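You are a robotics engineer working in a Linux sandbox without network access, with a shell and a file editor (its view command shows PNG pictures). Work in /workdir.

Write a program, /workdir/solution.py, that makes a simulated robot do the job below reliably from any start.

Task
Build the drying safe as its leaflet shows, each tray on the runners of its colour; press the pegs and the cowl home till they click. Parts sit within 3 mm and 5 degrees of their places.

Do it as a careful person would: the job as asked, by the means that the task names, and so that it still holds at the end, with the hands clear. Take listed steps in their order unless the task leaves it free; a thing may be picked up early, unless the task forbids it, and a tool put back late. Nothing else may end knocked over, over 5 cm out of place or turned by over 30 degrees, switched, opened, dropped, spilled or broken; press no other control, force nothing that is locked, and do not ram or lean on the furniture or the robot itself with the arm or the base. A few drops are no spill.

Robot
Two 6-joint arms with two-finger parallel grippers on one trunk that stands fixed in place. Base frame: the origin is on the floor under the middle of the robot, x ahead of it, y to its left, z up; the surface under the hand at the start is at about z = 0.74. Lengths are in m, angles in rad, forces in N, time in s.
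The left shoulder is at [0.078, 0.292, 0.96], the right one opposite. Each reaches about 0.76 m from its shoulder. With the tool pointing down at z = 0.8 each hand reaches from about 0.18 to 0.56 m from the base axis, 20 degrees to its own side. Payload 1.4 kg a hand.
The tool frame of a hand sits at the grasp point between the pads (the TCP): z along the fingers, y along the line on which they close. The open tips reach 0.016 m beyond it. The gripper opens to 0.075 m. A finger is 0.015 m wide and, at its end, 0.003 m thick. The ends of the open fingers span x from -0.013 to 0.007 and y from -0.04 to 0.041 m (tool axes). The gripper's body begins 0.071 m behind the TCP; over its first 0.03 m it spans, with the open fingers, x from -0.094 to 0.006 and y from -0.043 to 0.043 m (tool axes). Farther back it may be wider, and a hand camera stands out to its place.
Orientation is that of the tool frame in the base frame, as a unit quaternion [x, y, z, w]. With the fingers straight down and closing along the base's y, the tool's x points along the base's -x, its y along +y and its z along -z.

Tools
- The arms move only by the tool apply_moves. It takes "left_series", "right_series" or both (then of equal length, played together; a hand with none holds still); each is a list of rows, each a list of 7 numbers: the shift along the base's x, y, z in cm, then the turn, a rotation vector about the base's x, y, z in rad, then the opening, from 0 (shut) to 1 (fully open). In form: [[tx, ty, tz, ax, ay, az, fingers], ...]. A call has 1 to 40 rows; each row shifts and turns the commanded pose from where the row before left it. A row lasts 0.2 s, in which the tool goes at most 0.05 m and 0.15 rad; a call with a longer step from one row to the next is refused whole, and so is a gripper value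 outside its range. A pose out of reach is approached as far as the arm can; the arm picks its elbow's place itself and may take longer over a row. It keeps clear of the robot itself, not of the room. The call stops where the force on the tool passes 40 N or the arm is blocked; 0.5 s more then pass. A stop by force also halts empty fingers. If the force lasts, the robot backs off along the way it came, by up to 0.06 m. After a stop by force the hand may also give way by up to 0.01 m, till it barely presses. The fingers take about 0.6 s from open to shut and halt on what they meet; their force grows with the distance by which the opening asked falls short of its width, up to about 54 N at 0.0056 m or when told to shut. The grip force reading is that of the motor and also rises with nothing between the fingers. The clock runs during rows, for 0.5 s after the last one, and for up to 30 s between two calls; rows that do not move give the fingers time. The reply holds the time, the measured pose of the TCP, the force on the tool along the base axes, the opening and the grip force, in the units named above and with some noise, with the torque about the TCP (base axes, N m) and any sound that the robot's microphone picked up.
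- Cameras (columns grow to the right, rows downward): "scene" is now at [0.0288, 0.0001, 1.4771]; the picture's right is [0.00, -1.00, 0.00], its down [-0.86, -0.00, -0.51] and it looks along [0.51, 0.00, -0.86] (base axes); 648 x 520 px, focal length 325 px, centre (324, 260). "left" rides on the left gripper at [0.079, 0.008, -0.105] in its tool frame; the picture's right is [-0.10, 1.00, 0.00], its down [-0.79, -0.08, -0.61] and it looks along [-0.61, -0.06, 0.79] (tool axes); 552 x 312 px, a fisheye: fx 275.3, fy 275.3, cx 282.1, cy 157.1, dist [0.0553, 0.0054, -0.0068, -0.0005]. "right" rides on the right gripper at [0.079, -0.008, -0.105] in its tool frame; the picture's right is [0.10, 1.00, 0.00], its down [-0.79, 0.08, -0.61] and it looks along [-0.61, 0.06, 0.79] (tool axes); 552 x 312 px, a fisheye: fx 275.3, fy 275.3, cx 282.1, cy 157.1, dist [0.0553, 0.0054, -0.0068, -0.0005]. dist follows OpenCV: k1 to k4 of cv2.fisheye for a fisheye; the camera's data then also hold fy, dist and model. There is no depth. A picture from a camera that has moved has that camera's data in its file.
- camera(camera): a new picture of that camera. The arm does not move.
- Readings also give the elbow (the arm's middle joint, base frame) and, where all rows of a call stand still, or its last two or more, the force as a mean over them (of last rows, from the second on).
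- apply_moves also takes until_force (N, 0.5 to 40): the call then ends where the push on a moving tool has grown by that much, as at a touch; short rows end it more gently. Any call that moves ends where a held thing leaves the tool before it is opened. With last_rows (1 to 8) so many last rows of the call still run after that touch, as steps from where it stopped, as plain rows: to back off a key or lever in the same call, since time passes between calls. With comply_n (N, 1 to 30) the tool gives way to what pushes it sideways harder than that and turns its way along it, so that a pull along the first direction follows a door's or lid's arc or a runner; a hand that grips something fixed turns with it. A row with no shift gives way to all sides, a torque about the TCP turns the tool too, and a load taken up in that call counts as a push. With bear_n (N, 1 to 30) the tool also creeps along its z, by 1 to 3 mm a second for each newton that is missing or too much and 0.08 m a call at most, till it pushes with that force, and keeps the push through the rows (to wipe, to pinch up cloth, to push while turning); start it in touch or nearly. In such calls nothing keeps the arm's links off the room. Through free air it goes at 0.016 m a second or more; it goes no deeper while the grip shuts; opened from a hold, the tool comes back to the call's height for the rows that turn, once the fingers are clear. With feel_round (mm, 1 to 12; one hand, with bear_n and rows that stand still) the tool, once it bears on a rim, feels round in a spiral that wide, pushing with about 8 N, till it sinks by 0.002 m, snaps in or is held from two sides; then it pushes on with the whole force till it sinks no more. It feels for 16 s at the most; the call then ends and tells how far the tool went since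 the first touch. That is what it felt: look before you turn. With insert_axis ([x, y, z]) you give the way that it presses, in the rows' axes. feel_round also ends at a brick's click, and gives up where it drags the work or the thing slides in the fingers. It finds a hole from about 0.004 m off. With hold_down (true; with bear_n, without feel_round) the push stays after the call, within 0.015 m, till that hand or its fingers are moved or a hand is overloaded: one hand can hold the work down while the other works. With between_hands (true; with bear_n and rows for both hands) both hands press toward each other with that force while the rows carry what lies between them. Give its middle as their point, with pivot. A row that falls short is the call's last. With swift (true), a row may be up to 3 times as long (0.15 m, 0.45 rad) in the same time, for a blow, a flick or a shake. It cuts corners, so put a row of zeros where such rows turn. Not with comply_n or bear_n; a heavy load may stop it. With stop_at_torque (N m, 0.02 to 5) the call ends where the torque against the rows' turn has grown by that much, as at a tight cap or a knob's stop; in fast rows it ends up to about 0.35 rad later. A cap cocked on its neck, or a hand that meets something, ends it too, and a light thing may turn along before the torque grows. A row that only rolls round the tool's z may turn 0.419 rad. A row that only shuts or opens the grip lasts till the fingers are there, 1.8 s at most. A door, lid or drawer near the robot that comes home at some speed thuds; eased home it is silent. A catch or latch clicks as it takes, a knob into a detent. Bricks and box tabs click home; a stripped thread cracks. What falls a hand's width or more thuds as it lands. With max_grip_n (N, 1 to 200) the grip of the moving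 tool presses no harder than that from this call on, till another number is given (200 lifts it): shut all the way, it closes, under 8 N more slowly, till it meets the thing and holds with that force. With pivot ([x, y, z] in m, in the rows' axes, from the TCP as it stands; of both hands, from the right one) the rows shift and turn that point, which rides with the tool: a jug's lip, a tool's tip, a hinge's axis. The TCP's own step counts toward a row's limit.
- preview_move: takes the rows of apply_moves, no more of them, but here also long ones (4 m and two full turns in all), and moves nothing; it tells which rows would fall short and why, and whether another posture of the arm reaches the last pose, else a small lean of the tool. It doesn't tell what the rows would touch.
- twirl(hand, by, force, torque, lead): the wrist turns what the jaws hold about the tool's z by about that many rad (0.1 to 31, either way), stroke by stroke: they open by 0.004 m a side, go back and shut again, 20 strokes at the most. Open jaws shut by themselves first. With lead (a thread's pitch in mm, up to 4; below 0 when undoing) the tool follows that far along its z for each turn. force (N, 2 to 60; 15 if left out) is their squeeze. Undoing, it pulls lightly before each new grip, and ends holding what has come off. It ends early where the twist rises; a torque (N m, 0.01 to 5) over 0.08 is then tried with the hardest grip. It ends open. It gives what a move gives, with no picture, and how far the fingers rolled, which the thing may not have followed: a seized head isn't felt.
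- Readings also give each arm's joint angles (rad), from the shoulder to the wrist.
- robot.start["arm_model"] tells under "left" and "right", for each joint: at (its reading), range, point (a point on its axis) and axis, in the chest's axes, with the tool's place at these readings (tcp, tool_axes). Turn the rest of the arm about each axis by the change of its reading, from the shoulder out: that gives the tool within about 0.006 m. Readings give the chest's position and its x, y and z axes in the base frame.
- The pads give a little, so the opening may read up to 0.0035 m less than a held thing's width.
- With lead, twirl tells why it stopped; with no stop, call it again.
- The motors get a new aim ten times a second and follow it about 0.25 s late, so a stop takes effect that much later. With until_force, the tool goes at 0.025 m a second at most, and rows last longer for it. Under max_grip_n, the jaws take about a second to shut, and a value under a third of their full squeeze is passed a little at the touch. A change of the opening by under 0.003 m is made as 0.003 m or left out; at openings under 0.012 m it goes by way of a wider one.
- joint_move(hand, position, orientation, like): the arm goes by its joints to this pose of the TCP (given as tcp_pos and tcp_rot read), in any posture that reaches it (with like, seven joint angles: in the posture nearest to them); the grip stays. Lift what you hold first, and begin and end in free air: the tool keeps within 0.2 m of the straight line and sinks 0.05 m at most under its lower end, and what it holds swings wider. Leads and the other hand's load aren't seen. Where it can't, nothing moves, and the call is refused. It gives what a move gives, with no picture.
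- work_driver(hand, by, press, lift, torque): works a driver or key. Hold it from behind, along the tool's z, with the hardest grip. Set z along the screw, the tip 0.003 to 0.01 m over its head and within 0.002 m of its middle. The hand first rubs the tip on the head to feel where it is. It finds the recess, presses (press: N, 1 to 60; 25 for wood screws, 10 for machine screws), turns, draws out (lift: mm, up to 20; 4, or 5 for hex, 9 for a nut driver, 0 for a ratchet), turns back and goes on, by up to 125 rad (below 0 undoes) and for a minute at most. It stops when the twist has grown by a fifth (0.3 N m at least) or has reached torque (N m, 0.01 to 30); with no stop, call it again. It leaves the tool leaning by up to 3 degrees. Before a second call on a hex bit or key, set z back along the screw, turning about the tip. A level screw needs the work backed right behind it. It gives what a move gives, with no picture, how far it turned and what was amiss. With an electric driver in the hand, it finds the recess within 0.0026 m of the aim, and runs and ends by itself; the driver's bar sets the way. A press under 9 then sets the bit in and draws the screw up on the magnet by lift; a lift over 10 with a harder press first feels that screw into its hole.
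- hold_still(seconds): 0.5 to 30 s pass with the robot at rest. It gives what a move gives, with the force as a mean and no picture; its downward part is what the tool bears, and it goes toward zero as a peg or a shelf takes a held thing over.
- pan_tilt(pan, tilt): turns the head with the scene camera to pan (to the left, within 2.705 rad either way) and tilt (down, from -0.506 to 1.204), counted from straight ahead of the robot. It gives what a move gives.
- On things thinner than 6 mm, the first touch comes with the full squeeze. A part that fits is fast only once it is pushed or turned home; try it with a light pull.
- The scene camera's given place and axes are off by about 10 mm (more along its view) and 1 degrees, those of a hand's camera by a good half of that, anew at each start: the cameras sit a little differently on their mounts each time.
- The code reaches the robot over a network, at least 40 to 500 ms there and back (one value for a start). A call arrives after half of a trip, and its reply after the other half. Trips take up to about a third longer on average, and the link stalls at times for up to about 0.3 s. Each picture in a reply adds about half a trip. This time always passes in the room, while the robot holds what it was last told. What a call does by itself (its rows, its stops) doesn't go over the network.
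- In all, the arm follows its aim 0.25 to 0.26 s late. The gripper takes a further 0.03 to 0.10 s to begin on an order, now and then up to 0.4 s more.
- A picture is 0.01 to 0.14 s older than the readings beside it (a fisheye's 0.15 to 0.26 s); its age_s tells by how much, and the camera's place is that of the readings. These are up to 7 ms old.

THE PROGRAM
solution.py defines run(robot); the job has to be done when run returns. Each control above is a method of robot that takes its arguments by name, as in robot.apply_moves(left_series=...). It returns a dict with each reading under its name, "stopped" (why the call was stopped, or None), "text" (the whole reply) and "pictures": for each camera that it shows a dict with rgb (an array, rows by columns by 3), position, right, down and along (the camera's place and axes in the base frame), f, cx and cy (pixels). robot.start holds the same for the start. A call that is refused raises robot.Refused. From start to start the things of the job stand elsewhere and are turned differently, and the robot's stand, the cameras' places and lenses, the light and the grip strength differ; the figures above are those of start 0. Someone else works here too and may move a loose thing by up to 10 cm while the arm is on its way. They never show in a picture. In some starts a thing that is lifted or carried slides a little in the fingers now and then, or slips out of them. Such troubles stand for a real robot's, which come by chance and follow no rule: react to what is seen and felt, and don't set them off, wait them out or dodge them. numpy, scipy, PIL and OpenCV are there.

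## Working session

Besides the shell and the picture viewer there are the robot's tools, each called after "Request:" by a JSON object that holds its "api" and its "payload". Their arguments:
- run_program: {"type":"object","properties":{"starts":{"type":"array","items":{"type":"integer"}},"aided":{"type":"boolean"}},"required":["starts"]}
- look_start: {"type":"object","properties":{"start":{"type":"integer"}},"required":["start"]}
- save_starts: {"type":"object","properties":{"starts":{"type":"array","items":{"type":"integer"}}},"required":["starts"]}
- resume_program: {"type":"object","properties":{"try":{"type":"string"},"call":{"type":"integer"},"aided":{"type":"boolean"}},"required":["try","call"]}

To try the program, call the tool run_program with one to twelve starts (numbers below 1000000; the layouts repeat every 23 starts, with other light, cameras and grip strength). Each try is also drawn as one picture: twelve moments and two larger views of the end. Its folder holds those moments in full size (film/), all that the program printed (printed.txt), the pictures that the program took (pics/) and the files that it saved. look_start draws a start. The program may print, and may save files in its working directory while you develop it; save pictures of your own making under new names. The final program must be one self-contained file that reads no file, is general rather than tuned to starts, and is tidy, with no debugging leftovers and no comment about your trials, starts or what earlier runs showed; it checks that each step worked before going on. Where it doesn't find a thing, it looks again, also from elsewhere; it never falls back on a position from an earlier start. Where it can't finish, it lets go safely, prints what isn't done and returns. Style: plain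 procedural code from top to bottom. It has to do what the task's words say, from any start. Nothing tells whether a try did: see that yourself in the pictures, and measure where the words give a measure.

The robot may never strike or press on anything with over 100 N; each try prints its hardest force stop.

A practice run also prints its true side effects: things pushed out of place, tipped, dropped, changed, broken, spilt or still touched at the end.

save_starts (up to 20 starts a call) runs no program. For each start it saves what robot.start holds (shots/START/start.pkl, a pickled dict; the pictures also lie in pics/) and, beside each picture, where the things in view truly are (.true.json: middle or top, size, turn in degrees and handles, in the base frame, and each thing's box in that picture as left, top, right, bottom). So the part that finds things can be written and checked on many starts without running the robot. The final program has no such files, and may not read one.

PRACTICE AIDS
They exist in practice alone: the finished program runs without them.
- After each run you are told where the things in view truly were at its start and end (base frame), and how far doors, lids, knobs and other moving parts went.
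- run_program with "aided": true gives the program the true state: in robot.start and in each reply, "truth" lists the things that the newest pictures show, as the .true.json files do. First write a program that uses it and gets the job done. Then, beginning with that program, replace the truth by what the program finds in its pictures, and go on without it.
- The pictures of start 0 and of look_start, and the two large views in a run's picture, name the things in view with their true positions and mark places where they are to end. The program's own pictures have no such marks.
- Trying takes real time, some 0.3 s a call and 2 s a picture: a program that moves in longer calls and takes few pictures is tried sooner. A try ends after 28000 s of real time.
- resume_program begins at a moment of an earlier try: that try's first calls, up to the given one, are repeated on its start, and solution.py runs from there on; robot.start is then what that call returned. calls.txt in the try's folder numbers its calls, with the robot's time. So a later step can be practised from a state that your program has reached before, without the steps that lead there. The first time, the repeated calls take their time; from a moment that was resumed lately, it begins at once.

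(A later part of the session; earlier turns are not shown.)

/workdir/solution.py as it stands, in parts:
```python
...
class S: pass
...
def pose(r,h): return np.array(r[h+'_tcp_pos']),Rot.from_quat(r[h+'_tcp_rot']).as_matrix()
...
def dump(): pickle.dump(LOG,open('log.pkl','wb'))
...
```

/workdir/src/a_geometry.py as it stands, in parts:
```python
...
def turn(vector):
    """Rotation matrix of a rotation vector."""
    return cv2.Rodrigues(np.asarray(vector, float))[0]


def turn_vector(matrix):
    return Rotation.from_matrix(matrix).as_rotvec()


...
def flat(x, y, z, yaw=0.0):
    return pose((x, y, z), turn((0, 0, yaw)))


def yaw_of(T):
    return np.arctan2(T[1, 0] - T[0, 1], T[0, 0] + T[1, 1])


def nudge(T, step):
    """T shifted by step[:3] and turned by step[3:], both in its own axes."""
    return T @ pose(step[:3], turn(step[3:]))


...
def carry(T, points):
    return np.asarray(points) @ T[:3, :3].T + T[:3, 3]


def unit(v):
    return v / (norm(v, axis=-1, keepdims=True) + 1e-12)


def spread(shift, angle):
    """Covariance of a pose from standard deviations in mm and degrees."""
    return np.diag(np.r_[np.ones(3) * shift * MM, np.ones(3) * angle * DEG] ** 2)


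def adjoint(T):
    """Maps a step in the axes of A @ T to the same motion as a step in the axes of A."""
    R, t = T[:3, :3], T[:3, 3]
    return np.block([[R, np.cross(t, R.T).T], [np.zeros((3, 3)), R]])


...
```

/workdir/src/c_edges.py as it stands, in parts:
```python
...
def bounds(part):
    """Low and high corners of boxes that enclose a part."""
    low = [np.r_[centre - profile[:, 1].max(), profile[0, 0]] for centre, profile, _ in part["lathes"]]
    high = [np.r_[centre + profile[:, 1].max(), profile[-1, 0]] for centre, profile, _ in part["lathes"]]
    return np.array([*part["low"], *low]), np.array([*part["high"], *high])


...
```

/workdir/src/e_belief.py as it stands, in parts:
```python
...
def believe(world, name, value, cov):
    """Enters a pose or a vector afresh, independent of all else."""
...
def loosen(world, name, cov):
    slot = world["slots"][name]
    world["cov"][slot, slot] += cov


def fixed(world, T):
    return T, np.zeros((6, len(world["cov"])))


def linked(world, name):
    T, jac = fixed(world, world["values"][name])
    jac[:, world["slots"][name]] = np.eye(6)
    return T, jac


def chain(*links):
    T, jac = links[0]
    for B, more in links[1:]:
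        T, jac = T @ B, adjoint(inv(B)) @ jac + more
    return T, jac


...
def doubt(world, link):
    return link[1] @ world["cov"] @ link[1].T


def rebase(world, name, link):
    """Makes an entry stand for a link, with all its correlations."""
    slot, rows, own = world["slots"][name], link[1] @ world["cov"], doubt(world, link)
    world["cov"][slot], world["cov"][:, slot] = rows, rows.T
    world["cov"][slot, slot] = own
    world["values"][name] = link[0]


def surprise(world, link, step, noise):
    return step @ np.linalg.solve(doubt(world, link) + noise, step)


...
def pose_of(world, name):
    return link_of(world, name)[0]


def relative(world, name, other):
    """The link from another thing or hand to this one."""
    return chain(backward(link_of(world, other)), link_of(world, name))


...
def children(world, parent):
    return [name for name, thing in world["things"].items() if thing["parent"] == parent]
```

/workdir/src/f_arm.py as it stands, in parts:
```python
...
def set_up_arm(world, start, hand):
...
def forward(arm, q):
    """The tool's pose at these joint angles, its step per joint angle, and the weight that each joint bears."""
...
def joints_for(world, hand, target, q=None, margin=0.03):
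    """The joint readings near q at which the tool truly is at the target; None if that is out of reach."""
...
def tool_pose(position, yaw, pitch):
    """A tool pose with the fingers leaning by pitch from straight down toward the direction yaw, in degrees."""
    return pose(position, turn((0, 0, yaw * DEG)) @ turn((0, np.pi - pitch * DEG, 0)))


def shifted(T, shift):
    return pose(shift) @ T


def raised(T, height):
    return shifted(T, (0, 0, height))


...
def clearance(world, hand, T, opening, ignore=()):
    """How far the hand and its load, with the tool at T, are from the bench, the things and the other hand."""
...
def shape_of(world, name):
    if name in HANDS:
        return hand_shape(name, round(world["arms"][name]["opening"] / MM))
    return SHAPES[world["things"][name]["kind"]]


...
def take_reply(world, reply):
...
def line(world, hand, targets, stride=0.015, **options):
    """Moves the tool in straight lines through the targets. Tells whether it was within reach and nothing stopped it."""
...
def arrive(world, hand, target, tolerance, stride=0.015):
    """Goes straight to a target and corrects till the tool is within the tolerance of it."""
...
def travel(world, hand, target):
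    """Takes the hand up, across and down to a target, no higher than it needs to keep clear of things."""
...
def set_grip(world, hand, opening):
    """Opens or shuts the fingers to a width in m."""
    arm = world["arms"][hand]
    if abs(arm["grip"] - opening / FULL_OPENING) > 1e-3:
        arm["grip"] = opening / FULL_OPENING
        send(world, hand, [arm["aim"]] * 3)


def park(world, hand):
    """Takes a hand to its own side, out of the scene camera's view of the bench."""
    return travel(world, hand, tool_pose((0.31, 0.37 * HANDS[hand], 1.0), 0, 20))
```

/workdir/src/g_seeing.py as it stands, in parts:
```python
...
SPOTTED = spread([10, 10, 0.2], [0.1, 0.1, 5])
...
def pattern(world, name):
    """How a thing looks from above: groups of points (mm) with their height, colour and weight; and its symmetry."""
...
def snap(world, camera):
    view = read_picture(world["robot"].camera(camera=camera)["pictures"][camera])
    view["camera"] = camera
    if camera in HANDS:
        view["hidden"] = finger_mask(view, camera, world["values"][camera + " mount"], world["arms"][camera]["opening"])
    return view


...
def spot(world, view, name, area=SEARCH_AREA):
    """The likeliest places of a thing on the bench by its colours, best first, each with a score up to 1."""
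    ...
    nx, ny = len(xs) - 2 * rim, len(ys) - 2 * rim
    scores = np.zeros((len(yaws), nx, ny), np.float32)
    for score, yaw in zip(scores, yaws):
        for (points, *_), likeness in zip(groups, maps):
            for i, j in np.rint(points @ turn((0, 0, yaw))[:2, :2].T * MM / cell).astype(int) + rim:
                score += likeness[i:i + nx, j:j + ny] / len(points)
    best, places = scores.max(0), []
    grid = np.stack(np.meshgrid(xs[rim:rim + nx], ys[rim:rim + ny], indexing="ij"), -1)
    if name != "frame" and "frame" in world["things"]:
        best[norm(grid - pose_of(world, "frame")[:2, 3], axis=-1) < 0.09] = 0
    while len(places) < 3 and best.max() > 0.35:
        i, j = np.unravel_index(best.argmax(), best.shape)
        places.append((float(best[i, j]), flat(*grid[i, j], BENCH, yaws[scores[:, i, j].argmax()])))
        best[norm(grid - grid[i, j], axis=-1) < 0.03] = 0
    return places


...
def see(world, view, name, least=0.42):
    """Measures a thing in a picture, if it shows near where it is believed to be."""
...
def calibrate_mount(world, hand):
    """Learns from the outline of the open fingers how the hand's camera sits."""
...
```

```bash
cd /workdir
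python - <<'E'
import re
p='/workdir/src/g_seeing.py'; s=open(p).read()
s=s.replace('''    if name != "frame" and "frame" in world["things"]:
        best[norm(grid - pose_of(world, "frame")[:2, 3], axis=-1) < 0.09] = 0
''','''    for other in children(world, None):
        if other != name:
            size = np.abs(bounds(shape_of(world, other))[1][:, :2]).max()
            best[norm(grid - pose_of(world, other)[:2, 3], axis=-1) < size + 0.01] -= 1 if other == "frame" else 0.2
''')
s+='''

def watch(world, hand, point, yaw, distance=0.22, slope=35):
    """Brings a hand's camera to look at a point in the direction yaw and down by slope (degrees), or nearly so."""
    options = [(abs(dy) / 15 + abs(ds) / 10 + abs(dd) / 0.03, yaw + dy, slope + ds, distance + dd)
               for dy in (0, 15, -15, 30, -30, 50, -50) for ds in (0, -10, 10, -20) for dd in (0, 0.03, 0.07)]
    for _, way, down, far in sorted(options):
        T = tool_pose((0, 0, 0), way, 66 - down)
        sight = np.r_[np.cos(down * DEG) * np.array([np.cos(way * DEG), np.sin(way * DEG)]), -np.sin(down * DEG)]
        T = shifted(T, point - far * sight - carry(T, MOUNTS[hand][:3, 3]))
        if down > 5 and joints_for(world, hand, T, margin=0.1) is not None and \\
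                clearance(world, hand, T, world["arms"][hand]["opening"]) > 0.025 and travel(world, hand, T):
            return True
    return False


def bearing(world, hand, point):
    """The direction from a hand's shoulder to a point, in degrees."""
    way = point - world["arms"][hand]["points"][0]
    return np.arctan2(way[1], way[0]) / DEG


def hand_for(world, name):
    """The hand on whose side of the frame a thing is."""
    return "left" if pose_of(world, name)[1, 3] > pose_of(world, "frame")[1, 3] else "right"


def see_again(world, view, name):
    """Measures a thing on the bench, also if it has been moved within the picture."""
    if see(world, view, name):
        return True
    x, y = pose_of(world, name)[:2, 3]
    before = world["values"][name]
    for _, T in spot(world, view, name, (x - 0.15, x + 0.15, y - 0.15, y + 0.15)):
        put(world, name, None, facing(T, yaw_of(before), pattern(world, name)[1]), SPOTTED)
        if see(world, view, name, least=0.5):
            return True
    put(world, name, None, before, SPOTTED)
    return False


def facing(T, yaw, symmetry):
    """Of the poses that look like T, the one whose yaw is nearest to this one; symmetry is in degrees, 0 if round."""
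    off = (yaw - yaw_of(T) + np.pi) % (2 * np.pi) - np.pi
    return T @ flat(0, 0, 0, np.round(off / (symmetry * DEG)) * symmetry * DEG if symmetry else off)


def inspect(world, name):
    """Looks at a thing on the bench from close by. Tells whether it is there."""
    hand = hand_for(world, name)
    for aside in (0, -25 * HANDS[hand]):
        point = carry(pose_of(world, name), (0, 0, 0.05 if name == "stand" else 0.01))
        if watch(world, hand, point, bearing(world, hand, point) + aside, 0.25 if name == "stand" else 0.21):
            if see_again(world, snap(world, hand), name):
                return True
    return False


def overviews(world):
    """Pictures of the bench: from the head with the hands out of the way, then from the hands."""
    for hand in HANDS:
        park(world, hand)
    yield snap(world, "scene")
    for x in (0.55, 0.38):
        for y in (0.3, 0.1, -0.15, -0.33):
            hand, point = "left" if y > 0 else "right", np.array([x, y, BENCH])
            if watch(world, hand, point, bearing(world, hand, point), 0.33, 45):
                yield snap(world, hand)
                park(world, hand)


def find(world, name):
    """Makes sure where a thing on the bench is: looks where it was last, then searches the whole bench."""
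    if name in world["things"] and inspect(world, name):
        return True
    tried = []
    for view in overviews(world):
        for score, T in spot(world, view, name):
            if score > 0.5 and all(norm(T[:2, 3] - place) > 0.02 for place in tried):
                tried.append(T[:2, 3])
                enter(world, name, T)
                if inspect(world, name):
                    return True
    return False


def enter(world, name, T):
    """Notes a thing that has been spotted on the bench, and what it carries when it is first seen."""
    first = name not in world["things"]
    put(world, name, None, T if first else facing(T, yaw_of(pose_of(world, name)), pattern(world, name)[1]), SPOTTED)
    if first and name == "stand":
        for number, y in enumerate(STAND_SLOTS, 1):
            put(world, f"{number}. screen", name, flat(0, y * MM, STAND_FLOOR * MM), spread([1.5, 0.4, 0.3], [0.6, 0.2, 0.4]))
    if first and name == "block":
        for number, y in enumerate((-24, 24), 1):
            put(world, f"{number}. peg", name, flat(0, y * MM, 2 * MM), spread(0.4, 0.7))
'''
open(p,'w').write(s)
E
cat > src/h_job.py <<'E'


# ---------------------------------------------------------------- picking parts up

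# For each kind of part: the TCP's places on it (mm), the hand's yaws and pitches (degrees), all in order of preference,
# the width that the fingers meet and the width to which they open (mm).
GRIPS = {
    "tray": {"points": [(-8, 0, 25), (-25, 0, 25)], "yaws": [0], "pitches": [32, 40, 25, 48, 56], "width": 12, "open": 28},
    "screen": {"points": [(-8, 0, 96), (-25, 0, 96)], "yaws": [0], "pitches": [35, 42, 50, 60, 70, 75, 80], "width": 6, "open": 22},
    "roof": {"points": [(-7, 0, 27.5)], "yaws": [15, 30, 0, 45, -15], "pitches": [30, 38, 22, 46], "width": 36, "open": 62},
    "peg": {"points": [(-9, 0, 38.5)], "yaws": [0, 20, -20, 40, -40], "pitches": [42, 48, 35, 55], "width": 16, "open": 34},
    "cowl": {"points": [(-6, 0, 25)], "yaws": [0, 20, -20, 40, -40], "pitches": [42, 48, 35, 55], "width": 42, "open": 64},
}
SYMMETRY = {"tray": 180, "screen": 180, "roof": 90, "peg": 0, "cowl": 0}


def plan_grip(world, hand, name, seat, entry):
    """The tool's pose in a part's axes, and the part's turn on its seat, with which a hand can both take and fit it."""
    kind = world["things"][name]["kind"]
    grips, frame = GRIPS[kind], pose_of(world, "frame")
    T = pose_of(world, name)
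    wish = yaw_of(frame) if kind == "roof" else bearing(world, hand, T[:3, 3]) * DEG
    rebase(world, name, chain(linked(world, name), fixed(world, inv(T) @ facing(T, wish, SYMMETRY[kind]))))
    options = sorted((i + j + 1.5 * k, pitch, yaw, point) for i, pitch in enumerate(grips["pitches"])
                     for j, yaw in enumerate(grips["yaws"]) for k, point in enumerate(grips["points"]))
    for _, pitch, yaw, point in options:
        grip = flat(0, 0, 0, yaw * DEG) @ tool_pose(np.array(point) * MM, 0, pitch)
        spin = flat(0, 0, 0, 0 if SYMMETRY[kind] else (0.6 * bearing(world, hand, carry(frame @ seat, (0, 0, 0))) - yaw) * DEG)
        take = pose_of(world, name) @ grip
        needed = [frame @ entry @ spin @ grip, frame @ seat @ spin @ grip, take, raised(take, 0.05)]
        if all(joints_for(world, hand, T, margin=0.08) is not None for T in needed) and \
                clearance(world, hand, take, grips["open"] * MM, [name, world["things"][name]["parent"]]) > 0.002:
            return grip, spin
    return None


def holds(world, hand, name):
    width = GRIPS[world["things"][name]["kind"]]["width"] * MM
    return width - 4.5 * MM < world["arms"][hand]["opening"] < width + 2.5 * MM


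def sight(world, hand, name):
    """Measures a part that waits to be picked up, together with its holder."""
    view, holder = snap(world, hand), world["things"][name]["parent"]
    return see_again(world, view, holder or name) and (holder is None or see(world, view, name, least=0.3) or True)


def take(world, hand, name, grip):
    """Closes in on a part, looking before every step, grips and lifts it. Tells whether the hand then holds it."""
    kind = world["things"][name]["kind"]
    set_grip(world, hand, GRIPS[kind]["open"] * MM)
    target = pose_of(world, name) @ grip
    if not travel(world, hand, raised(target, 0.045)):
        return False
    for height, allowed in ((0.022, 0.02), (0, 0.004), (None, 0.003)):
        if not sight(world, hand, name):
            break
        planned, target = target, pose_of(world, name) @ grip
        off = gap(planned, target)
        if norm(off[:3]) + 0.04 * norm(off[3:]) > allowed:
            break
        if height is None:
            arrive(world, hand, target, 1.2 * MM)
            return lift(world, hand, name)
        if not arrive(world, hand, raised(target, height), 2 * MM if height else 1.2 * MM):
            break
    line(world, hand, [raised(pose_of(world, hand), 0.03)])
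    return False


def lift(world, hand, name):
    kind = world["things"][name]["kind"]
    set_grip(world, hand, 0)
    if not holds(world, hand, name):
        set_grip(world, hand, GRIPS[kind]["open"] * MM)
        line(world, hand, [raised(pose_of(world, hand), 0.04)])
        return False
    held = inv(pose_of(world, hand)) @ pose_of(world, name)
    held = shifted(held, (0, -carry(held, (0, 0, GRIPS[kind]["points"][0][2] * MM))[1], 0))
    to_part = adjoint(inv(held))
    put(world, name, hand, held, to_part @ spread([1.2, 0.5, 1.2], [1, 1.5, 1]) @ to_part.T)
    loosen(world, hand + " wander", WANDER)
    line(world, hand, [raised(pose_of(world, hand), 0.04)], 0.008, free=False)
    return holds(world, hand, name) and see(world, snap(world, hand), name, least=0.3)


def pick(world, name, seat, entry):
    """Picks a part up. Returns the hand that holds it and the part's turn on its seat, or None."""
    for _ in range(5):
        holder = world["things"][name]["parent"] if name in world["things"] else None
        if not find(world, holder or name):
            return None
        hand = hand_for(world, holder or name)
        plan = plan_grip(world, hand, name, seat, entry)
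        if plan and take(world, hand, name, plan[0]):
            return hand, plan[1]
        if world["things"][name]["parent"] == hand:
            return (hand, plan[1]) if holds(world, hand, name) else None
    return None


# ---------------------------------------------------------------- fitting parts

# For each kind of part: points on it (mm), each with how near to its aim it has to be along the part's x, y and z.
GAUGES = {
    "tray": [((58, 54, 0), (3, 0.5, 1.2)), ((58, -54, 0), (3, 0.5, 1.2)), ((-58, 0, 0), (3, 1.2, 2.5))],
    "screen": [((59, 0, 0), (0.6, 0.3, 1)), ((-59, 0, 0), (0.6, 0.3, 1)), ((0, 0, 99), (1.2, 1.2, 2))],
    "roof": [((-67, 67, 0), (0.6, 0.6, 1.5)), ((67, -67, 0), (0.6, 0.6, 1.5)), ((67, 67, 0), (1, 1, 1.5))],
    "peg": [((0, 0, 0), (0.5, 0.5, 1)), ((0, 0, 36), (1, 1, 1))],
    "cowl": [((0, 0, 0), (0.4, 0.4, 1)), ((0, 0, 30), (0.8, 0.8, 1))],
}


def other(hand):
    return "left" if hand == "right" else "right"


def in_frame(world, name):
    return relative(world, name, "frame")[0]


def tool_for(world, name, local):
    """Where the tool has to be for the part in it to have this pose in the frame's axes."""
    return pose_of(world, "frame") @ local @ inv(world["values"][name])


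def misfit(world, name, local):
    """How far a part is from a pose in the frame's axes, as a multiple of what is allowed."""
    off = inv(local) @ in_frame(world, name)
    return max((np.abs(carry(off, np.array(point) * MM) - np.array(point) * MM) / MM / allowed).max()
               for point, allowed in GAUGES[world["things"][name]["kind"]])


def observe(world, name, cameras):
    """Measures a part and the safe in the same pictures. Tells whether the part showed."""
    seen = False
    for camera in cameras:
        view = snap(world, camera)
        see(world, view, "frame", least=0.35)
        if world["things"]["roof"]["parent"] == "frame" and name != "roof":
            see(world, view, "roof")
        seen |= see(world, view, name, least=0.35)
    return seen


def align(world, hand, name, local, cameras):
    """Brings a held part to a pose in the frame's axes by looking and correcting in turn."""
    for _ in range(5):
        for _ in range(4):
            if misfit(world, name, local) < 0.8:
                break
            line(world, hand, [tool_for(world, name, local)], 0.008)
        if not holds(world, hand, name):
            return False
        if observe(world, name, cameras) and misfit(world, name, local) < 1:
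            return True
    return misfit(world, name, local) < 3


def advance(world, hand, name, local, stride):
    """Moves a held part straight to a pose in the frame's axes. Returns by how much it stayed behind."""
    way = unit(local[:3, 3] - in_frame(world, name)[:3, 3])
    line(world, hand, [tool_for(world, name, local)], stride, free=False)
    return (local[:3, 3] - in_frame(world, name)[:3, 3]) @ way


def let_go(world, hand, name, seat):
    """Opens the fingers a little and takes them up and away from a part that now rests in the safe."""
    kind = world["things"][name]["kind"]
    set_grip(world, hand, (GRIPS[kind]["width"] + 7) * MM)
    put(world, name, "frame", seat, spread(1, 0.7))
    line(world, hand, [raised(pose_of(world, hand), 0.035)])


def fit_tray(world, name):
    seat = flat(0.5 * MM, 0, RUNNERS[name] * MM)
    nose = flat(58 * MM, 0, 0)
    entry = shifted(seat, (-79 * MM, 0, 3.5 * MM)) @ pose(rotation=turn((0, 2.5 * DEG, 0))) @ inv(nose)
    picked = pick(world, name, seat, entry)
    if not picked:
        return False
    hand = picked[0]
    before = shifted(entry, (-0.02, 0, 0.004))
    travel(world, hand, tool_for(world, name, raised(before, 0.02)))
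    for _ in range(4):
        observe(world, name, [hand])
        line(world, hand, [tool_for(world, name, before)])
        observe(world, name, [hand])
        align(world, hand, name, entry, [hand])
        if advance(world, hand, name, shifted(entry, (0.012, 0, 0)), 0.004) > 0.004:
            continue
        if advance(world, hand, name, shifted(entry, (0.035, 0, 0)), 0.006) > 0.006:
            continue
        for x in (-0.06, -0.012, 0):
            observe(world, name, [hand])
            advance(world, hand, name, shifted(seat, (x, 0, 1.5 * MM)), 0.008)
        observe(world, name, [hand])
        advance(world, hand, name, seat, 0.004)
        let_go(world, hand, name, seat)
        return observe(world, name, [hand])
    return False


def stand_by(world, hand, point, yaw):
    """Puts a hand where its camera sees the other hand's work."""
    set_grip(world, hand, FULL_OPENING)
    return watch(world, hand, carry(pose_of(world, "frame"), point), yaw, 0.24, 22)


def fit_screen(world, side):
    x, y, yaw = {"left": (0, 1, 0), "right": (0, -1, 0), "back": (1, 0, 90), "front": (-1, 0, 90)}[side]
    seat = flat(x * GROOVE * MM, y * GROOVE * MM, BASE_TOP * MM, yaw * DEG)
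    entry = raised(seat, (POST_TOP - BASE_TOP + 3) * MM)
    name = max(children(world, "stand"), key=lambda screen: pose_of(world, screen)[1, 3])
    picked = pick(world, name, seat, raised(entry, 0.015))
    if not picked:
        return False
    hand = picked[0]
    travel(world, hand, tool_for(world, name, raised(entry, 0.015)))
    for way in (-70, -25) if yaw == 0 else (-25, -70):
        stand_by(world, other(hand), carry(entry, (0, 0, 0)), way)
        observe(world, name, [other(hand), hand])
    for _ in range(6):
        align(world, hand, name, entry, [other(hand), hand])
        if advance(world, hand, name, raised(entry, -0.009), 0.002) > 0.003:
            observe(world, name, [other(hand), hand])
            continue
        observe(world, name, [other(hand), hand])
        advance(world, hand, name, raised(seat, 0.05), 0.008)
        advance(world, hand, name, raised(seat, 0.022 if side == "back" else 0.003), 0.008)
        let_go(world, hand, name, seat)
        return observe(world, name, [other(hand)])
    return False


def fit_roof(world):
    seat = flat(0, 0, POST_TOP * MM)
    entry = raised(seat, 0.015)
    picked = pick(world, "roof", seat, raised(entry, 0.015))
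    if not picked:
        return False
    hand = picked[0]
    travel(world, hand, tool_for(world, "roof", raised(entry, 0.015)))
    for way in (-70, -25):
        watch(world, other(hand), carry(pose_of(world, "frame"), (0, 0, 0.11)), way, 0.28, 22)
        observe(world, "roof", [other(hand), hand])
    for _ in range(6):
        align(world, hand, "roof", entry, [other(hand), hand])
        if advance(world, hand, "roof", raised(seat, -0.001), 0.002) > 0.004:
            observe(world, "roof", [other(hand), hand])
            continue
        let_go(world, hand, "roof", seat)
        return observe(world, "roof", [other(hand)])
    return False


def set_up(robot):
    world = {"robot": robot, "slots": {}, "values": {}, "cov": np.zeros((0, 0)), "things": {}, "arms": {}, "clicks": 0, "done": []}
    for hand in HANDS:
        set_up_arm(world, robot.start, hand)
    believe(world, "scene", pose(), spread([8, 8, 15], 0.8))
    take_reply(world, robot.pan_tilt(pan=0.0, tilt=0.98))
    return world


def survey(world):
    """Finds the frame, notes where the parts lie, and calibrates both arms and their cameras on the frame."""
    for view in overviews(world):
        places = spot(world, view, "frame")
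        if places and places[0][0] > 0.55:
            break
    else:
        return False
    put(world, "frame", None, places[0][1], SPOTTED)
    see(world, view, "frame", least=0.3)
    for name in ("roof", "flower tray", "leaf tray", "root tray", "stand", "block", "cowl"):
        for score, T in spot(world, view, name)[:1]:
            if score > 0.5:
                enter(world, name, T)
    for hand in HANDS:
        point, good = carry(pose_of(world, "frame"), (0, 0, 0.05)), 0
        calibrate_mount(world, hand)
        for yaw, distance, slope in ((25, 0.33, 40), (0, 0.27, 25), (55, 0.27, 30), (15, 0.28, 45), (40, 0.36, 25)):
            if good < 3 and watch(world, hand, point, -HANDS[hand] * yaw, distance, slope):
                calibrate_mount(world, hand)
                good += see(world, snap(world, hand), "frame")
        park(world, hand)
        if good == 0:
            return False
    return True


STEPS = [("survey", survey), *[(name, functools.partial(fit_tray, name=name)) for name in RUNNERS],
         *[(side + " screen", functools.partial(fit_screen, side=side)) for side in ("left", "right", "back", "front")],
         ("roof", fit_roof)]


def build(world):
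    for title, step in STEPS[len(world["done"]):]:
        if not step(world):
            print("Not done:", title)
            return
        world["done"].append(title)
        if title == "flower tray":
            park(world, "left")


def run(robot):
    build(set_up(robot))
E
cat > dev/hooks.py <<'E'


# ======== development hooks ========
import pickle, time, os
np.set_printoptions(precision=1, suppress=True, linewidth=200)
DEV = {"calls": 0, "log": open("log.txt", "w"), "views": [], "t0": time.time(), "clock": 0, "truth": None, "moves": [], "depth": 0}
def L(*a): print(f"[{DEV['calls']}|{DEV['clock']:.0f}]", "  " * DEV["depth"], *a, file=DEV["log"], flush=True)
def mmdeg(s): return (np.asarray(s) * np.r_[[1e3] * 3, [1 / DEG] * 3]).round(1)
class Spy:
    def __init__(s, r): s.r = r; s.start = r.start; s.Refused = r.Refused
    def __getattr__(s, n):
        f = getattr(s.r, n)
        def g(**k):
            DEV["calls"] += 1
            try: r = f(**k)
            except Exception as e: L("REFUSED", n, e); raise
            DEV["clock"] = r.get("clock", DEV["clock"]); DEV["truth"] = r.get("truth") or DEV["truth"]
            if n != "camera":
                DEV["reply"] = r
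                extra = [x for x in r["text"].split("\n") if not x.startswith(("left_", "right_", "chest", "head", "clock", "left joints", "right joints", "stops so far"))]
                if extra: L("TEXT", extra)
            return r
        return g
def wrap(name, after=None, before=None):
    f = globals()[name]
    def g(*a, **k):
        if before: before(*a, **k)
        DEV["depth"] += bool(before); r = f(*a, **k); DEV["depth"] -= bool(before)
        if after: after(r, *a, **k)
        return r
    globals()[name] = g
def _snap(r, world, camera): r["call"] = DEV["calls"]
def _measure(r, world, view, link, part, slack, others): DEV["m"] = (r, link[0], surprise(world, link, r[0], r[1]), part)
def _see(r, world, view, name, least=0):
    (step, noise, q), T, chi, part = DEV["m"]
    L("see", view["camera"][0], name, "OK" if r else "NO", f"q{q:.2f} chi{chi:.0f}", mmdeg(step), "sd", mmdeg(np.sqrt(np.diag(noise))).clip(0, 99))
    DEV["views"].append((view["call"], view["camera"], name, T, nudge(T, step), q, r, {k: view[k] for k in ("f", "cx", "cy", "dist")}, children(world, name) if name in ("stand", "block") else None))
def _follow(r, world, hand, paths, stride, free=True, **k):
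    arm = world["arms"][hand]; A, B = forward(arm, paths[-1][-1])[0], forward(arm, arm["q"])[0]; S = forward(arm, paths[0][0])[0]
    e = np.r_[B[:3, 3] - A[:3, 3], turn_vector(B[:3, :3] @ A[:3, :3].T)]
    L("move", hand[0], "" if r else "STOPPED", (A[:3, 3] * 1e3).round(), "by", (A[:3, 3] - S[:3, 3]) * 1e3, "err", mmdeg(e), "F", arm["force"], f"op{arm['opening']*1e3:.1f}")
    DEV["moves"].append((hand, paths[0][0], paths[-1][-1], arm["q"], arm["aim"], arm["lag"], free))
def _off(world, name, local): return mmdeg(gap(local, in_frame(world, name)))
wrap("snap", _snap); wrap("measure", _measure); wrap("see", _see); wrap("follow", _follow)
wrap("calibrate_mount", lambda r, world, hand: L("mount", hand, r, round(DEV["m"][0][2], 2), mmdeg(gap(MOUNTS[hand], world["values"][hand + " mount"]))))
wrap("plan_grip", lambda r, world, hand, name, *a, **k: L("plan", hand, name, r and ((r[0][:3, 3] * 1e3), "pitch", round(np.degrees(np.arccos(-r[0][2, 2]))), "yaw", round(np.degrees(np.arctan2(-r[0][0, 1], r[0][1, 1]))))))
wrap("align", lambda r, world, hand, name, local, *a: L("=align", r, _off(world, name, local), round(misfit(world, name, local), 1)), lambda *a: L("align"))
wrap("advance", lambda r, world, hand, name, local, *a: L("=advance", round(r * 1e3, 1), _off(world, name, local)))
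wrap("observe", lambda r, world, name, *a: L("=observe", r, name, mmdeg(gap(pose(), in_frame(world, name))), "sd", (np.sqrt(np.diag(doubt(world, relative(world, name, "frame")))) * np.r_[[1e3] * 3, [57] * 3]).round(2).tolist()))
wrap("spot", lambda r, world, view, name, *a: L("spot", view["camera"], name, [(round(s, 2), *(T[:2, 3] * 1e3).round().tolist(), round(yaw_of(T) / DEG)) for s, T in r]))
for _n in ("travel", "watch"): wrap(_n, lambda r, *a, _n=_n, **k: None if r else L(_n, "FAILED"))
for _n in ("find", "take", "lift", "let_go", "set_grip"): wrap(_n, lambda r, world, *a, _n=_n, **k: r is None or L("=" + _n, r), lambda world, *a, _n=_n, **k: L(_n, *[x for x in a if isinstance(x, (str, float, int))]))
def save(world, tag):
    pickle.dump(({k: v for k, v in world.items() if k != "robot"}, DEV["calls"]), open(f"ck_{tag}.pkl".replace(" ", "_"), "wb"))
def _step(title, f):
    def g(world):
        if title == STOP: return False
        save(world, title); L("#### STEP", title, f"real {time.time() - DEV['t0']:.0f}s cpu {time.process_time():.0f}s"); return f(world)
    return g
STEPS = [(t, _step(t, f)) for t, f in STEPS]
def run(robot):
    spy = Spy(robot)
    try:
        if RESUME:
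            world, DEV["calls"] = pickle.loads(RESUME); world["robot"] = spy
        else: world = set_up(spy)
        build(world)
        save(world, "end"); L("END", world["done"], f"real {time.time() - DEV['t0']:.0f}s cpu {time.process_time():.0f}s")
    finally:
        pickle.dump((DEV["views"], DEV["moves"]), open("views.pkl", "wb"))
E
cat > dev/build.py <<'E'
"""build.py final | dev [stop=TITLE] [resume=runs/.../ck_x.pkl] [extra=file]"""
import sys,glob,pickle
o=dict(a.split('=',1) for a in sys.argv[2:])
s=''.join(open(f).read() for f in sorted(glob.glob('/workdir/src/*.py')))
if sys.argv[1]=='dev':
    r=open(o['resume'],'rb').read() if 'resume' in o else None
    if r: print('resume at call',pickle.loads(r)[1])
    s+=f"\nSTOP = {o.get('stop')!r}\nRESUME = {r!r}\n"
    if 'extra' in o: s+=open(o['extra']).read()
    s+=open('/workdir/dev/hooks.py').read()
compile(s,'solution.py','exec'); open('/workdir/solution.py','w').write(s)
E
python dev/build.py dev stop="leaf tray"
```

```text
(no output)
```

Request:
{"api": "run_program", "payload": {"starts": [0]}}

```text
start 0: the program ran to its end; ended at 126 s after 66 calls; force stops 0; side effects: none; picture: runs/009_start0/film.png
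truly, at the start (base frame, m): mesh screen middle [0.538, -0.227, 0.799], turned 17.0 degrees; mesh screen middle [0.549, -0.261, 0.799], turned 17.0 degrees; mesh screen middle [0.56, -0.296, 0.799], turned 17.0 degrees; mesh screen middle [0.57, -0.33, 0.799], turned 17.0 degrees; root drying tray middle [0.577, 0.158, 0.751], turned -80.0 degrees; leaf drying tray middle [0.353, 0.312, 0.751], turned -113.0 degrees; flower drying tray middle [0.37, 0.026, 0.751], turned -120.0 degrees; safe roof middle [0.357, -0.304, 0.757], turned -91.0 degrees; roof peg middle [0.494, 0.338, 0.76], turned -111.0 degrees; roof peg middle [0.477, 0.294, 0.76], turned -111.0 degrees; vent cowl middle [0.648, 0.286, 0.755], turned -84.0 degrees; peg block middle [0.485, 0.316, 0.751], turned -111.0 degrees; top board middle [0.537, -0.62, 0.76], turned 0.0 degrees; screen stand middle [0.554, -0.279, 0.758], turned -73.0 degrees; corrugated card middle [0.537, -0.706, 0.756], turned 0.0 degrees
truly, at the end (base frame, m): mesh screen middle [0.538, -0.227, 0.799], turned 17.0 degrees; mesh screen middle [0.549, -0.261, 0.799], turned 17.0 degrees; mesh screen middle [0.56, -0.296, 0.799], turned 17.0 degrees; mesh screen middle [0.57, -0.33, 0.799], turned 17.0 degrees; root drying tray middle [0.528, -0.05, 0.775], turned -90.0 degrees; leaf drying tray middle [0.353, 0.312, 0.751], turned -113.0 degrees; flower drying tray middle [0.37, 0.026, 0.751], turned -120.0 degrees; safe roof middle [0.357, -0.304, 0.757], turned -91.0 degrees; roof peg middle [0.494, 0.338, 0.76], turned -111.0 degrees; roof peg middle [0.477, 0.294, 0.76], turned -111.0 degrees; vent cowl middle [0.648, 0.286, 0.755], turned -84.0 degrees; screen stand middle [0.554, -0.279, 0.758], turned -73.0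 degrees; drying safe leaflet middle [0.782, -0.118, 0.873], turned -94.0 degrees; peg block middle [0.485, 0.316, 0.751], turned -111.0 degrees; top board middle [0.537, -0.62, 0.76], turned 0.0 degrees
Not done: leaf tray
```

```bash
cd /workdir
cut -c1-170 runs/009_start0/log.txt; tail -3 runs/009_start0/calls.txt | cut -c1-200
```

```text
[1|1]  #### STEP survey real 1s cpu 1s
[2|4]  move l  [ 310.  370. 1000.] by [ 27.  191.8 -12.4] err [-0.   0.5 -0.8  0.4  0.3  0. ] F [1.1 0.2 0.9] op75.0
[3|7]  move r  [ 310. -370. 1000.] by [ 38.2  79.2 -10.9] err [ 0.1 -0.2  0.8 -0.1 -0.   0.1] F [ 1.1 -0.1  0.6] op75.0
[4|7]  spot scene frame [(0.86, 504.0, -59.0, 0), (0.77, 534.0, -62.0, -5), (0.68, 474.0, -62.0, 0)]
[4|7]  see s frame OK q0.67 chi5 [ 12.9   1.8 -26.5  -0.3   0.9  -0.7] sd [1.4 0.4 1.9 0.3 0.5 0.2]
[4|7]  spot scene roof [(0.95, 339.0, -308.0, 0), (0.68, 339.0, -338.0, 0), (0.68, 339.0, -278.0, 0)]
[4|7]  spot scene flower tray [(0.79, 354.0, 22.0, -30), (0.63, 327.0, -23.0, -30), (0.61, 378.0, 64.0, -30)]
[4|7]  spot scene leaf tray [(0.81, 342.0, 307.0, -25), (0.6, 363.0, 349.0, -25), (0.58, 321.0, 256.0, -25)]
[4|7]  spot scene root tray [(0.72, 564.0, 148.0, 10), (0.63, 555.0, 199.0, 10), (0.58, 534.0, 145.0, 10)]
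[4|7]  spot scene stand [(0.78, 540.0, -284.0, 15), (0.56, 549.0, -320.0, 15), (0.54, 510.0, -293.0, 15)]
[4|7]  spot scene block [(0.88, 477.0, 304.0, -25), (0.7, 459.0, 280.0, -35), (0.67, 480.0, 334.0, -25)]
[4|7]  spot scene cowl [(0.95, 633.0, 277.0, 0), (0.49, 657.0, -362.0, 0), (0.49, 564.0, -389.0, 0)]
[5|7]  mount left True 0.85 [ 4.3 -1.3 -4.3  0.3  0.   0.3]
[6|14]  move l  [385.  -7. 942.] by [  74.8 -377.3  -57.1] err [-0.6 -0.   1.9 -0.2  0.4 -0.2] F [-0.6  0.7 -0.4] op75.0
[7|14]  mount left True 0.89 [ 4.3 -1.3 -4.3  0.2  0.   0.3]
[8|14]  see l frame OK q0.62 chi5 [12.4 13.7 -9.8  1.6  1.7 -1. ] sd [0.4 0.2 0.3 0.1 0.2 0.1]
[9|19]  move l  [406. -52. 869.] by [ 21.4 -45.5 -74.9] err [-0.6  0.3 -0.8 -0.1 -0.2  0.1] F [-0.4  0.   0.6] op75.0
[10|19]  mount left True 0.89 [ 4.2 -1.3 -4.3  0.2  0.1  0.3]
[11|19]  see l frame OK q0.59 chi2 [ 2.8 -1.7  3.7 -0.2 -0.3  0. ] sd [0.3 0.2 0.2 0.1 0.1 0.1]
[12|26]  move l  [448.  38. 881.] by [43.4 89.9 12.7] err [-0.5  0.   0.2  0.4  0.   0.2] F [-0.3 -0.2  0.2] op75.0
[13|26]  mount left True 0.88 [ 4.3 -1.3 -4.3  0.3  0.   0.3]
[14|26]  see l frame OK q0.65 chi1 [ 1.1 -0.9  0.1 -0.3  0.2 -0. ] sd [0.2 0.3 0.2 0.1 0.1 0.1]
[15|32]  move l  [308. 375. 996.] by [-139.9  336.9  114.4] err [ 0.4  0.9 -0.2  0.1 -0.2  0.2] F [ 0.2  0.  -0.1] op75.0
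[16|32]  mount right True 0.73 [ 3.6  2.5  1.9 -0.1  0.3 -0.1]
[17|36]  move r  [ 396. -110.  943.] by [ 86.5 259.4 -57. ] err [ 1.  -0.2 -0.1  0.   0.   0. ] F [-1.4 -0.8 -0.4] op75.0
[18|36]  mount right True 0.76 [ 3.2  2.4  1.9 -0.1  0.5 -0.2]
[19|36]  see r frame OK q0.65 chi1 [ 4.2  8.1 -4.1 -0.1  0.6  0.5] sd [0.4 0.2 0.3 0.1 0.2 0.1]
[20|41]  move r  [409. -47. 873.] by [ 11.9  64.  -70.3] err [-2.1 -1.3 -0.3  0.   0.3  0.1] F [ 0.7 -0.1  0.4] op75.0
[21|41]  mount right True 0.83 [ 3.   2.3  1.9 -0.2  0.5 -0.2]
[22|41]  see r frame OK q0.59 chi2 [ 1.8  1.4  3.5  0.4 -0.3  0. ] sd [0.3 0.2 0.2 0.1 0.1 0.1]
[23|47]  move r  [ 456. -139.  885.] by [ 49.1 -90.7  12.4] err [ 1.2  0.6 -0.9 -0.3 -0.1 -0.2] F [-0.5  0.3  0.9] op75.0
[24|47]  mount right True 0.81 [ 2.9  2.3  1.9 -0.2  0.6 -0.2]
[25|47]  see r frame OK q0.63 chi1 [ 0.3  0.7 -0.7  0.1  0.4  0. ] sd [0.2 0.3 0.2 0.1 0.1 0.1]
[26|53]  move r  [ 315. -368.  998.] by [-142.3 -229.9  113.5] err [-1.2  1.  -0.1 -0.   0.1 -0.3] F [ 1.5 -0.5  0.3] op75.0
[26|53]  #### STEP root tray real 30s cpu 6s
[26|53]  find root tray
[27|57]    move l  [513. 164. 816.] by [ 204.8 -212.  -179.5] err [ 0.7 -0.  -0.4  0.1 -0.   0. ] F [-0.7  1.1  0. ] op75.0
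[28|57]    see l root tray OK q0.66 chi2 [16.2 -0.5 -0.9  0.1  0.  -1.3] sd [0.3 0.2 0.3 0.2 0.2 0.1]
[28|57]  =find True
[28|57]  plan left root tray (array([-8.,  0., 25.]), 'pitch', 32, 'yaw', 0)
[28|57]  take left root tray
[28|57]    set_grip left 0.028
[30|62]    move l  [571. 160. 805.] by [ 55.2  -3.7 -10.5] err [-0.3 -0.7  0.6 -0.1  0.1 -0.4] F [-1.6  1.4  0.4] op28.0
[31|62]    see l root tray OK q0.72 chi1 [ 0.3 -0.1 -0.4  0.2  0.1 -0. ] sd [0.2 0.1 0.2 0.2 0.1 0.1]
[32|65]    move l  [571. 159. 782.] by [  0.6   0.4 -23.9] err [-0.1 -0.4 -1.6  0.   0.3  0.1] F [ 0.4 -0.2 -0.1] op28.0
[33|65]    see l root tray OK q0.70 chi0 [ 0.1  0.2  0.1  0.   0.1 -0. ] sd [0.2 0.1 0.1 0.1 0.1 0.1]
[34|68]    move l  [571. 159. 760.] by [  0.1   0.5 -20.3] err [ 0.   1.1  0.1 -0.1  0.1  0.3] F [-1.2  0.4 -0.3] op28.0
[35|68]    see l root tray OK q0.66 chi14 [ 0.7  1.5 -0.1 -0.   0.1  0.1] sd [0.2 0.1 0.1 0.1 0.1 0.1]
[36|70]    move l  [571. 161. 760.] by [ 0.3  0.4 -0.2] err [ 0.4 -0.9  0.5 -0.1 -0.2  0.2] F [ 1.4 -0.1 -0.4] op28.0
[36|70]    lift left root tray
[36|70]      set_grip left 0
[38|75]      move l  [572. 160. 800.] by [ 0.1  0.  40.2] err [-1.8  0.  -3.4  0.1  0.4 -0.1] F [ 0.6 -0.6 -0.8] op11.0
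[39|75]      see l root tray OK q0.65 chi0 [ 0.3  0.   0.6  0.1  0.  -0.1] sd [0.2 0.1 0.1 0.1 0.1 0.1]
[39|75]    =lift True
[39|75]  =take True
[40|83]  move l  [369. -43. 815.] by [-201.6 -203.6   17.8] err [-2.5  0.4 -1.9 -0.   0.2 -0.1] F [-0.4  0.5 -0.1] op11.0
[41|83]  see l frame OK q0.57 chi3 [-1.2 -0.9  1.  -0.   0.1 -0.3] sd [0.5 0.2 0.3 0.3 0.3 0.2]
[41|83]  see l root tray OK q0.63 chi1 [ 0.2  0.   0.  -0.  -0.2 -0. ] sd [0.2 0.1 0.1 0.1 0.1 0.1]
[41|83]  =observe True root tray [-157.6    1.    50.6    0.     2.6    0.1] sd [0.43, 0.36, 0.42, 0.18, 0.18, 0.16]
[42|86]  move l  [367. -44. 796.] by [  1.   -1.1 -16.9] err [ 0.1  0.   0.  -0.1  0.   0.3] F [-0.2  0.  -0.3] op11.0
[43|86]  see l frame OK q0.57 chi2 [ 0.1  0.7  0.1 -0.   0.   0.3] sd [0.5 0.2 0.3 0.2 0.3 0.2]
[43|86]  see l root tray OK q0.65 chi0 [-0.1  0.1  0.  -0.  -0.   0. ] sd [0.2 0.1 0.1 0.1 0.1 0.1]
[43|86]  =observe True root tray [-156.5   -0.2   33.8   -0.1    2.6    0.1] sd [0.36, 0.3, 0.39, 0.14, 0.16, 0.14]
[43|86]  align
[44|89]    move l  [387. -44. 792.] by [19.9  0.1 -4.1] err [-0.7  0.6 -0.4  0.3  0.2  0.1] F [ 0.4  1.1 -0.3] op11.0
[45|91]    move l  [387. -44. 792.] by [ 0.7 -0.6  0.4] err [ 0.8 -0.6  0.4 -0.1 -0.  -0.2] F [ 0.4 -1.8 -1.2] op11.0
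[46|92]    move l  [387. -44. 792.] by [-0.8  0.6 -0.4] err [-0.6 -0.6 -0.3 -0.1  0.1  0.1] F [-0.4  0.3 -0.9] op11.0
[47|94]    move l  [387. -44. 792.] by [0.6 0.6 0.3] err [ 0.6 -0.6 -0.1 -0.2 -0.1  0.1] F [ 0.7 -1.2 -1.3] op11.0
[48|94]    see l frame OK q0.55 chi6 [1.2 1.2 0.4 0.1 0.1 0.1] sd [0.4 0.2 0.3 0.2 0.2 0.2]
[48|94]    see l root tray OK q0.65 chi0 [-0.  0.  0.  0.  0.  0.] sd [0.2 0.1 0.1 0.1 0.1 0.1]
[48|94]    =observe True root tray [-136.8   -1.5   29.3   -0.2    2.4   -0. ] sd [0.33, 0.25, 0.33, 0.13, 0.15, 0.12]
[49|97]    move l  [388. -43. 792.] by [0.4 1.4 0.5] err [ 0.4 -0.5 -0.1 -0.2 -0.1  0. ] F [ 0.   0.9 -0.2] op11.0
[50|98]    move l  [388. -43. 792.] by [-0.4  0.5  0.1] err [-0.6 -0.4 -0.1  0.  -0.  -0.1] F [ 0.   0.8 -0.7] op11.0
[51|100]    move l  [388. -43. 792.] by [0.6 0.4 0.1] err [ 0.3 -0.6  0.1 -0.2 -0.1 -0. ] F [-0.5  0.  -0.5] op11.0
[52|102]    move l  [388. -43. 792.] by [-0.3  0.6 -0.2] err [-0.8  0.7 -0.8  0.2  0.2 -0.1] F [-0.3  0.8 -0.4] op11.0
[53|102]    see l frame OK q0.53 chi4 [ 0.7  0.5 -0.4  0.2 -0.   0. ] sd [0.4 0.2 0.3 0.1 0.2 0.2]
[53|102]    see l root tray OK q0.66 chi0 [-0.   0.1  0.   0.  -0.   0. ] sd [0.2 0.1 0.1 0.1 0.1 0.1]
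[53|102]    =observe True root tray [-137.8    0.6   29.3    0.     2.7   -0.1] sd [0.29, 0.22, 0.28, 0.11, 0.14, 0.12]
[53|102]  =align True [-1.3  0.6 -0.5  0.   0.2 -0.1] 1.0
[54|105]  move l  [400. -43. 792.] by [13.2 -0.6  0.5] err [ 0.3 -0.1  0.3  0.2  0.1  0. ] F [-1.6  1.1  0.4] op11.0
[54|105]  =advance -0.3 [0.3 0.1 0.3 0.2 0.1 0.1]
[55|108]  move l  [423. -43. 792.] by [22.5  0.  -0.4] err [-1.5  1.   0.1  0.2  0.1  0.1] F [-0.3  1.1 -0.4] op11.0
[55|108]  =advance 1.4 [-1.4  1.2  0.1  0.3  0.1  0.1]
[56|108]  see l frame OK q0.65 chi1 [ 0.3  0.4 -0.2 -0.   0.1  0.1] sd [0.3 0.1 0.2 0.1 0.1 0.1]
[56|108]  see l root tray OK q0.63 chi0 [-0. -0.  0. -0. -0. -0.] sd [0.2 0.1 0.1 0.1 0.1 0.1]
[56|108]  =observe True root tray [-103.2    1.    30.     0.3    2.6    0. ] sd [0.22, 0.17, 0.19, 0.09, 0.12, 0.1]
[57|112]  move l  [464. -43. 786.] by [42.4 -0.8 -5.3] err [ 0.7 -0.3  1.2 -0.1 -0.1  0.2] F [-1.8  1.  -0.1] op11.0
[57|112]  =advance -0.7 [ 0.9 -0.1  1.3 -0.1 -0.   0.3]
[58|112]  see l frame OK q0.66 chi2 [ 0.6 -0.1  0.3  0.   0.   0.2] sd [0.2 0.1 0.1 0.1 0.1 0.1]
[58|112]  see l root tray OK q0.61 chi1 [ 0.  -0.1 -0.1  0.   0.  -0.1] sd [0.2 0.1 0.1 0.1 0.1 0.1]
[58|112]  =observe True root tray [-59.2   0.2  26.2  -0.1  -0.1   0.1] sd [0.17, 0.12, 0.12, 0.07, 0.1, 0.09]
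[59|116]  move l  [512. -43. 787.] by [47.4 -0.1 -0.5] err [-1.1  0.   0.1  0.2  0.1  0.2] F [-1.7  1.4 -0.6] op11.0
[59|116]  =advance 0.7 [-0.7  0.4  0.2  0.3  0.1  0.3]
[60|116]  see l frame OK q0.68 chi2 [ 0.7 -0.1 -0.3  0.1 -0.   0.1] sd [0.1 0.1 0.1 0.1 0.1 0.1]
[60|116]  see l root tray OK q0.66 chi3 [-0.  -0.1  0.   0.2 -0.   0.1] sd [0.2 0.1 0.1 0.1 0.1 0.1]
[60|116]  =observe True root tray [-12.9   0.6  25.7   0.2   0.1   0.2] sd [0.13, 0.1, 0.1, 0.06, 0.08, 0.08]
[61|119]  move l  [524. -44. 787.] by [13.3 -0.4 -0.4] err [-0.1  0.  -0.2  0.3  0.1  0.2] F [-2.9  1.8 -1.1] op11.0
[61|119]  =advance -0.1 [ 0.1  0.2 -0.3  0.3  0.1  0.3]
[62|119]  see l frame OK q0.69 chi1 [ 0.2 -0.  -0.1  0.   0.1  0. ] sd [0.1 0.1 0.1 0.1 0.1 0.1]
[62|119]  see l root tray OK q0.62 chi6 [ 0.4 -0.1 -0.1 -0.  -0.2 -0. ] sd [0.2 0.1 0.1 0.1 0.1 0.1]
[62|119]  =observe True root tray [ 0.4  0.2 25.   0.3  0.   0.2] sd [0.12, 0.1, 0.1, 0.06, 0.07, 0.07]
[63|122]  move l  [524. -44. 785.] by [ 0.1 -0.1 -1.3] err [ 0.3 -0.5  0.8  0.2 -0.1 -0.1] F [-0.3  0.2 -0.7] op11.0
[63|122]  =advance 0.7 [ 0.3 -0.4  0.8  0.2 -0.1 -0.1]
[63|122]  let_go left root tray
[63|122]    set_grip left 0.019
[65|125]    move l  [525. -44. 821.] by [ 0.1  0.1 35. ] err [ 0.6 -0.2 -1.7  0.2  0.3  0. ] F [-0.2 -0.1 -0.7] op19.0
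[66|125]  see l frame OK q0.65 chi2 [ 0.5 -0.2  0.4 -0.   0.   0.1] sd [0.1 0.1 0.1 0.1 0.1 0.1]
[66|125]  see l root tray OK q0.60 chi1 [ 0.9 -0.3 -0.3 -0.3 -0.1 -0.4] sd [0.2 0.1 0.2 0.2 0.1 0.1]
[66|125]  =observe True root tray [ 1.3 -0.2 23.5 -0.3 -0.1 -0.4] sd [0.23, 0.14, 0.19, 0.15, 0.13, 0.13]
[66|125]  END ['survey', 'root tray'] real 77s cpu 11s
64 123.2 s apply_moves
65 125.4 s apply_moves
66 125.8 s camera
```

```bash
cd /workdir; python dev/build.py dev
```

```text
(no output)
```

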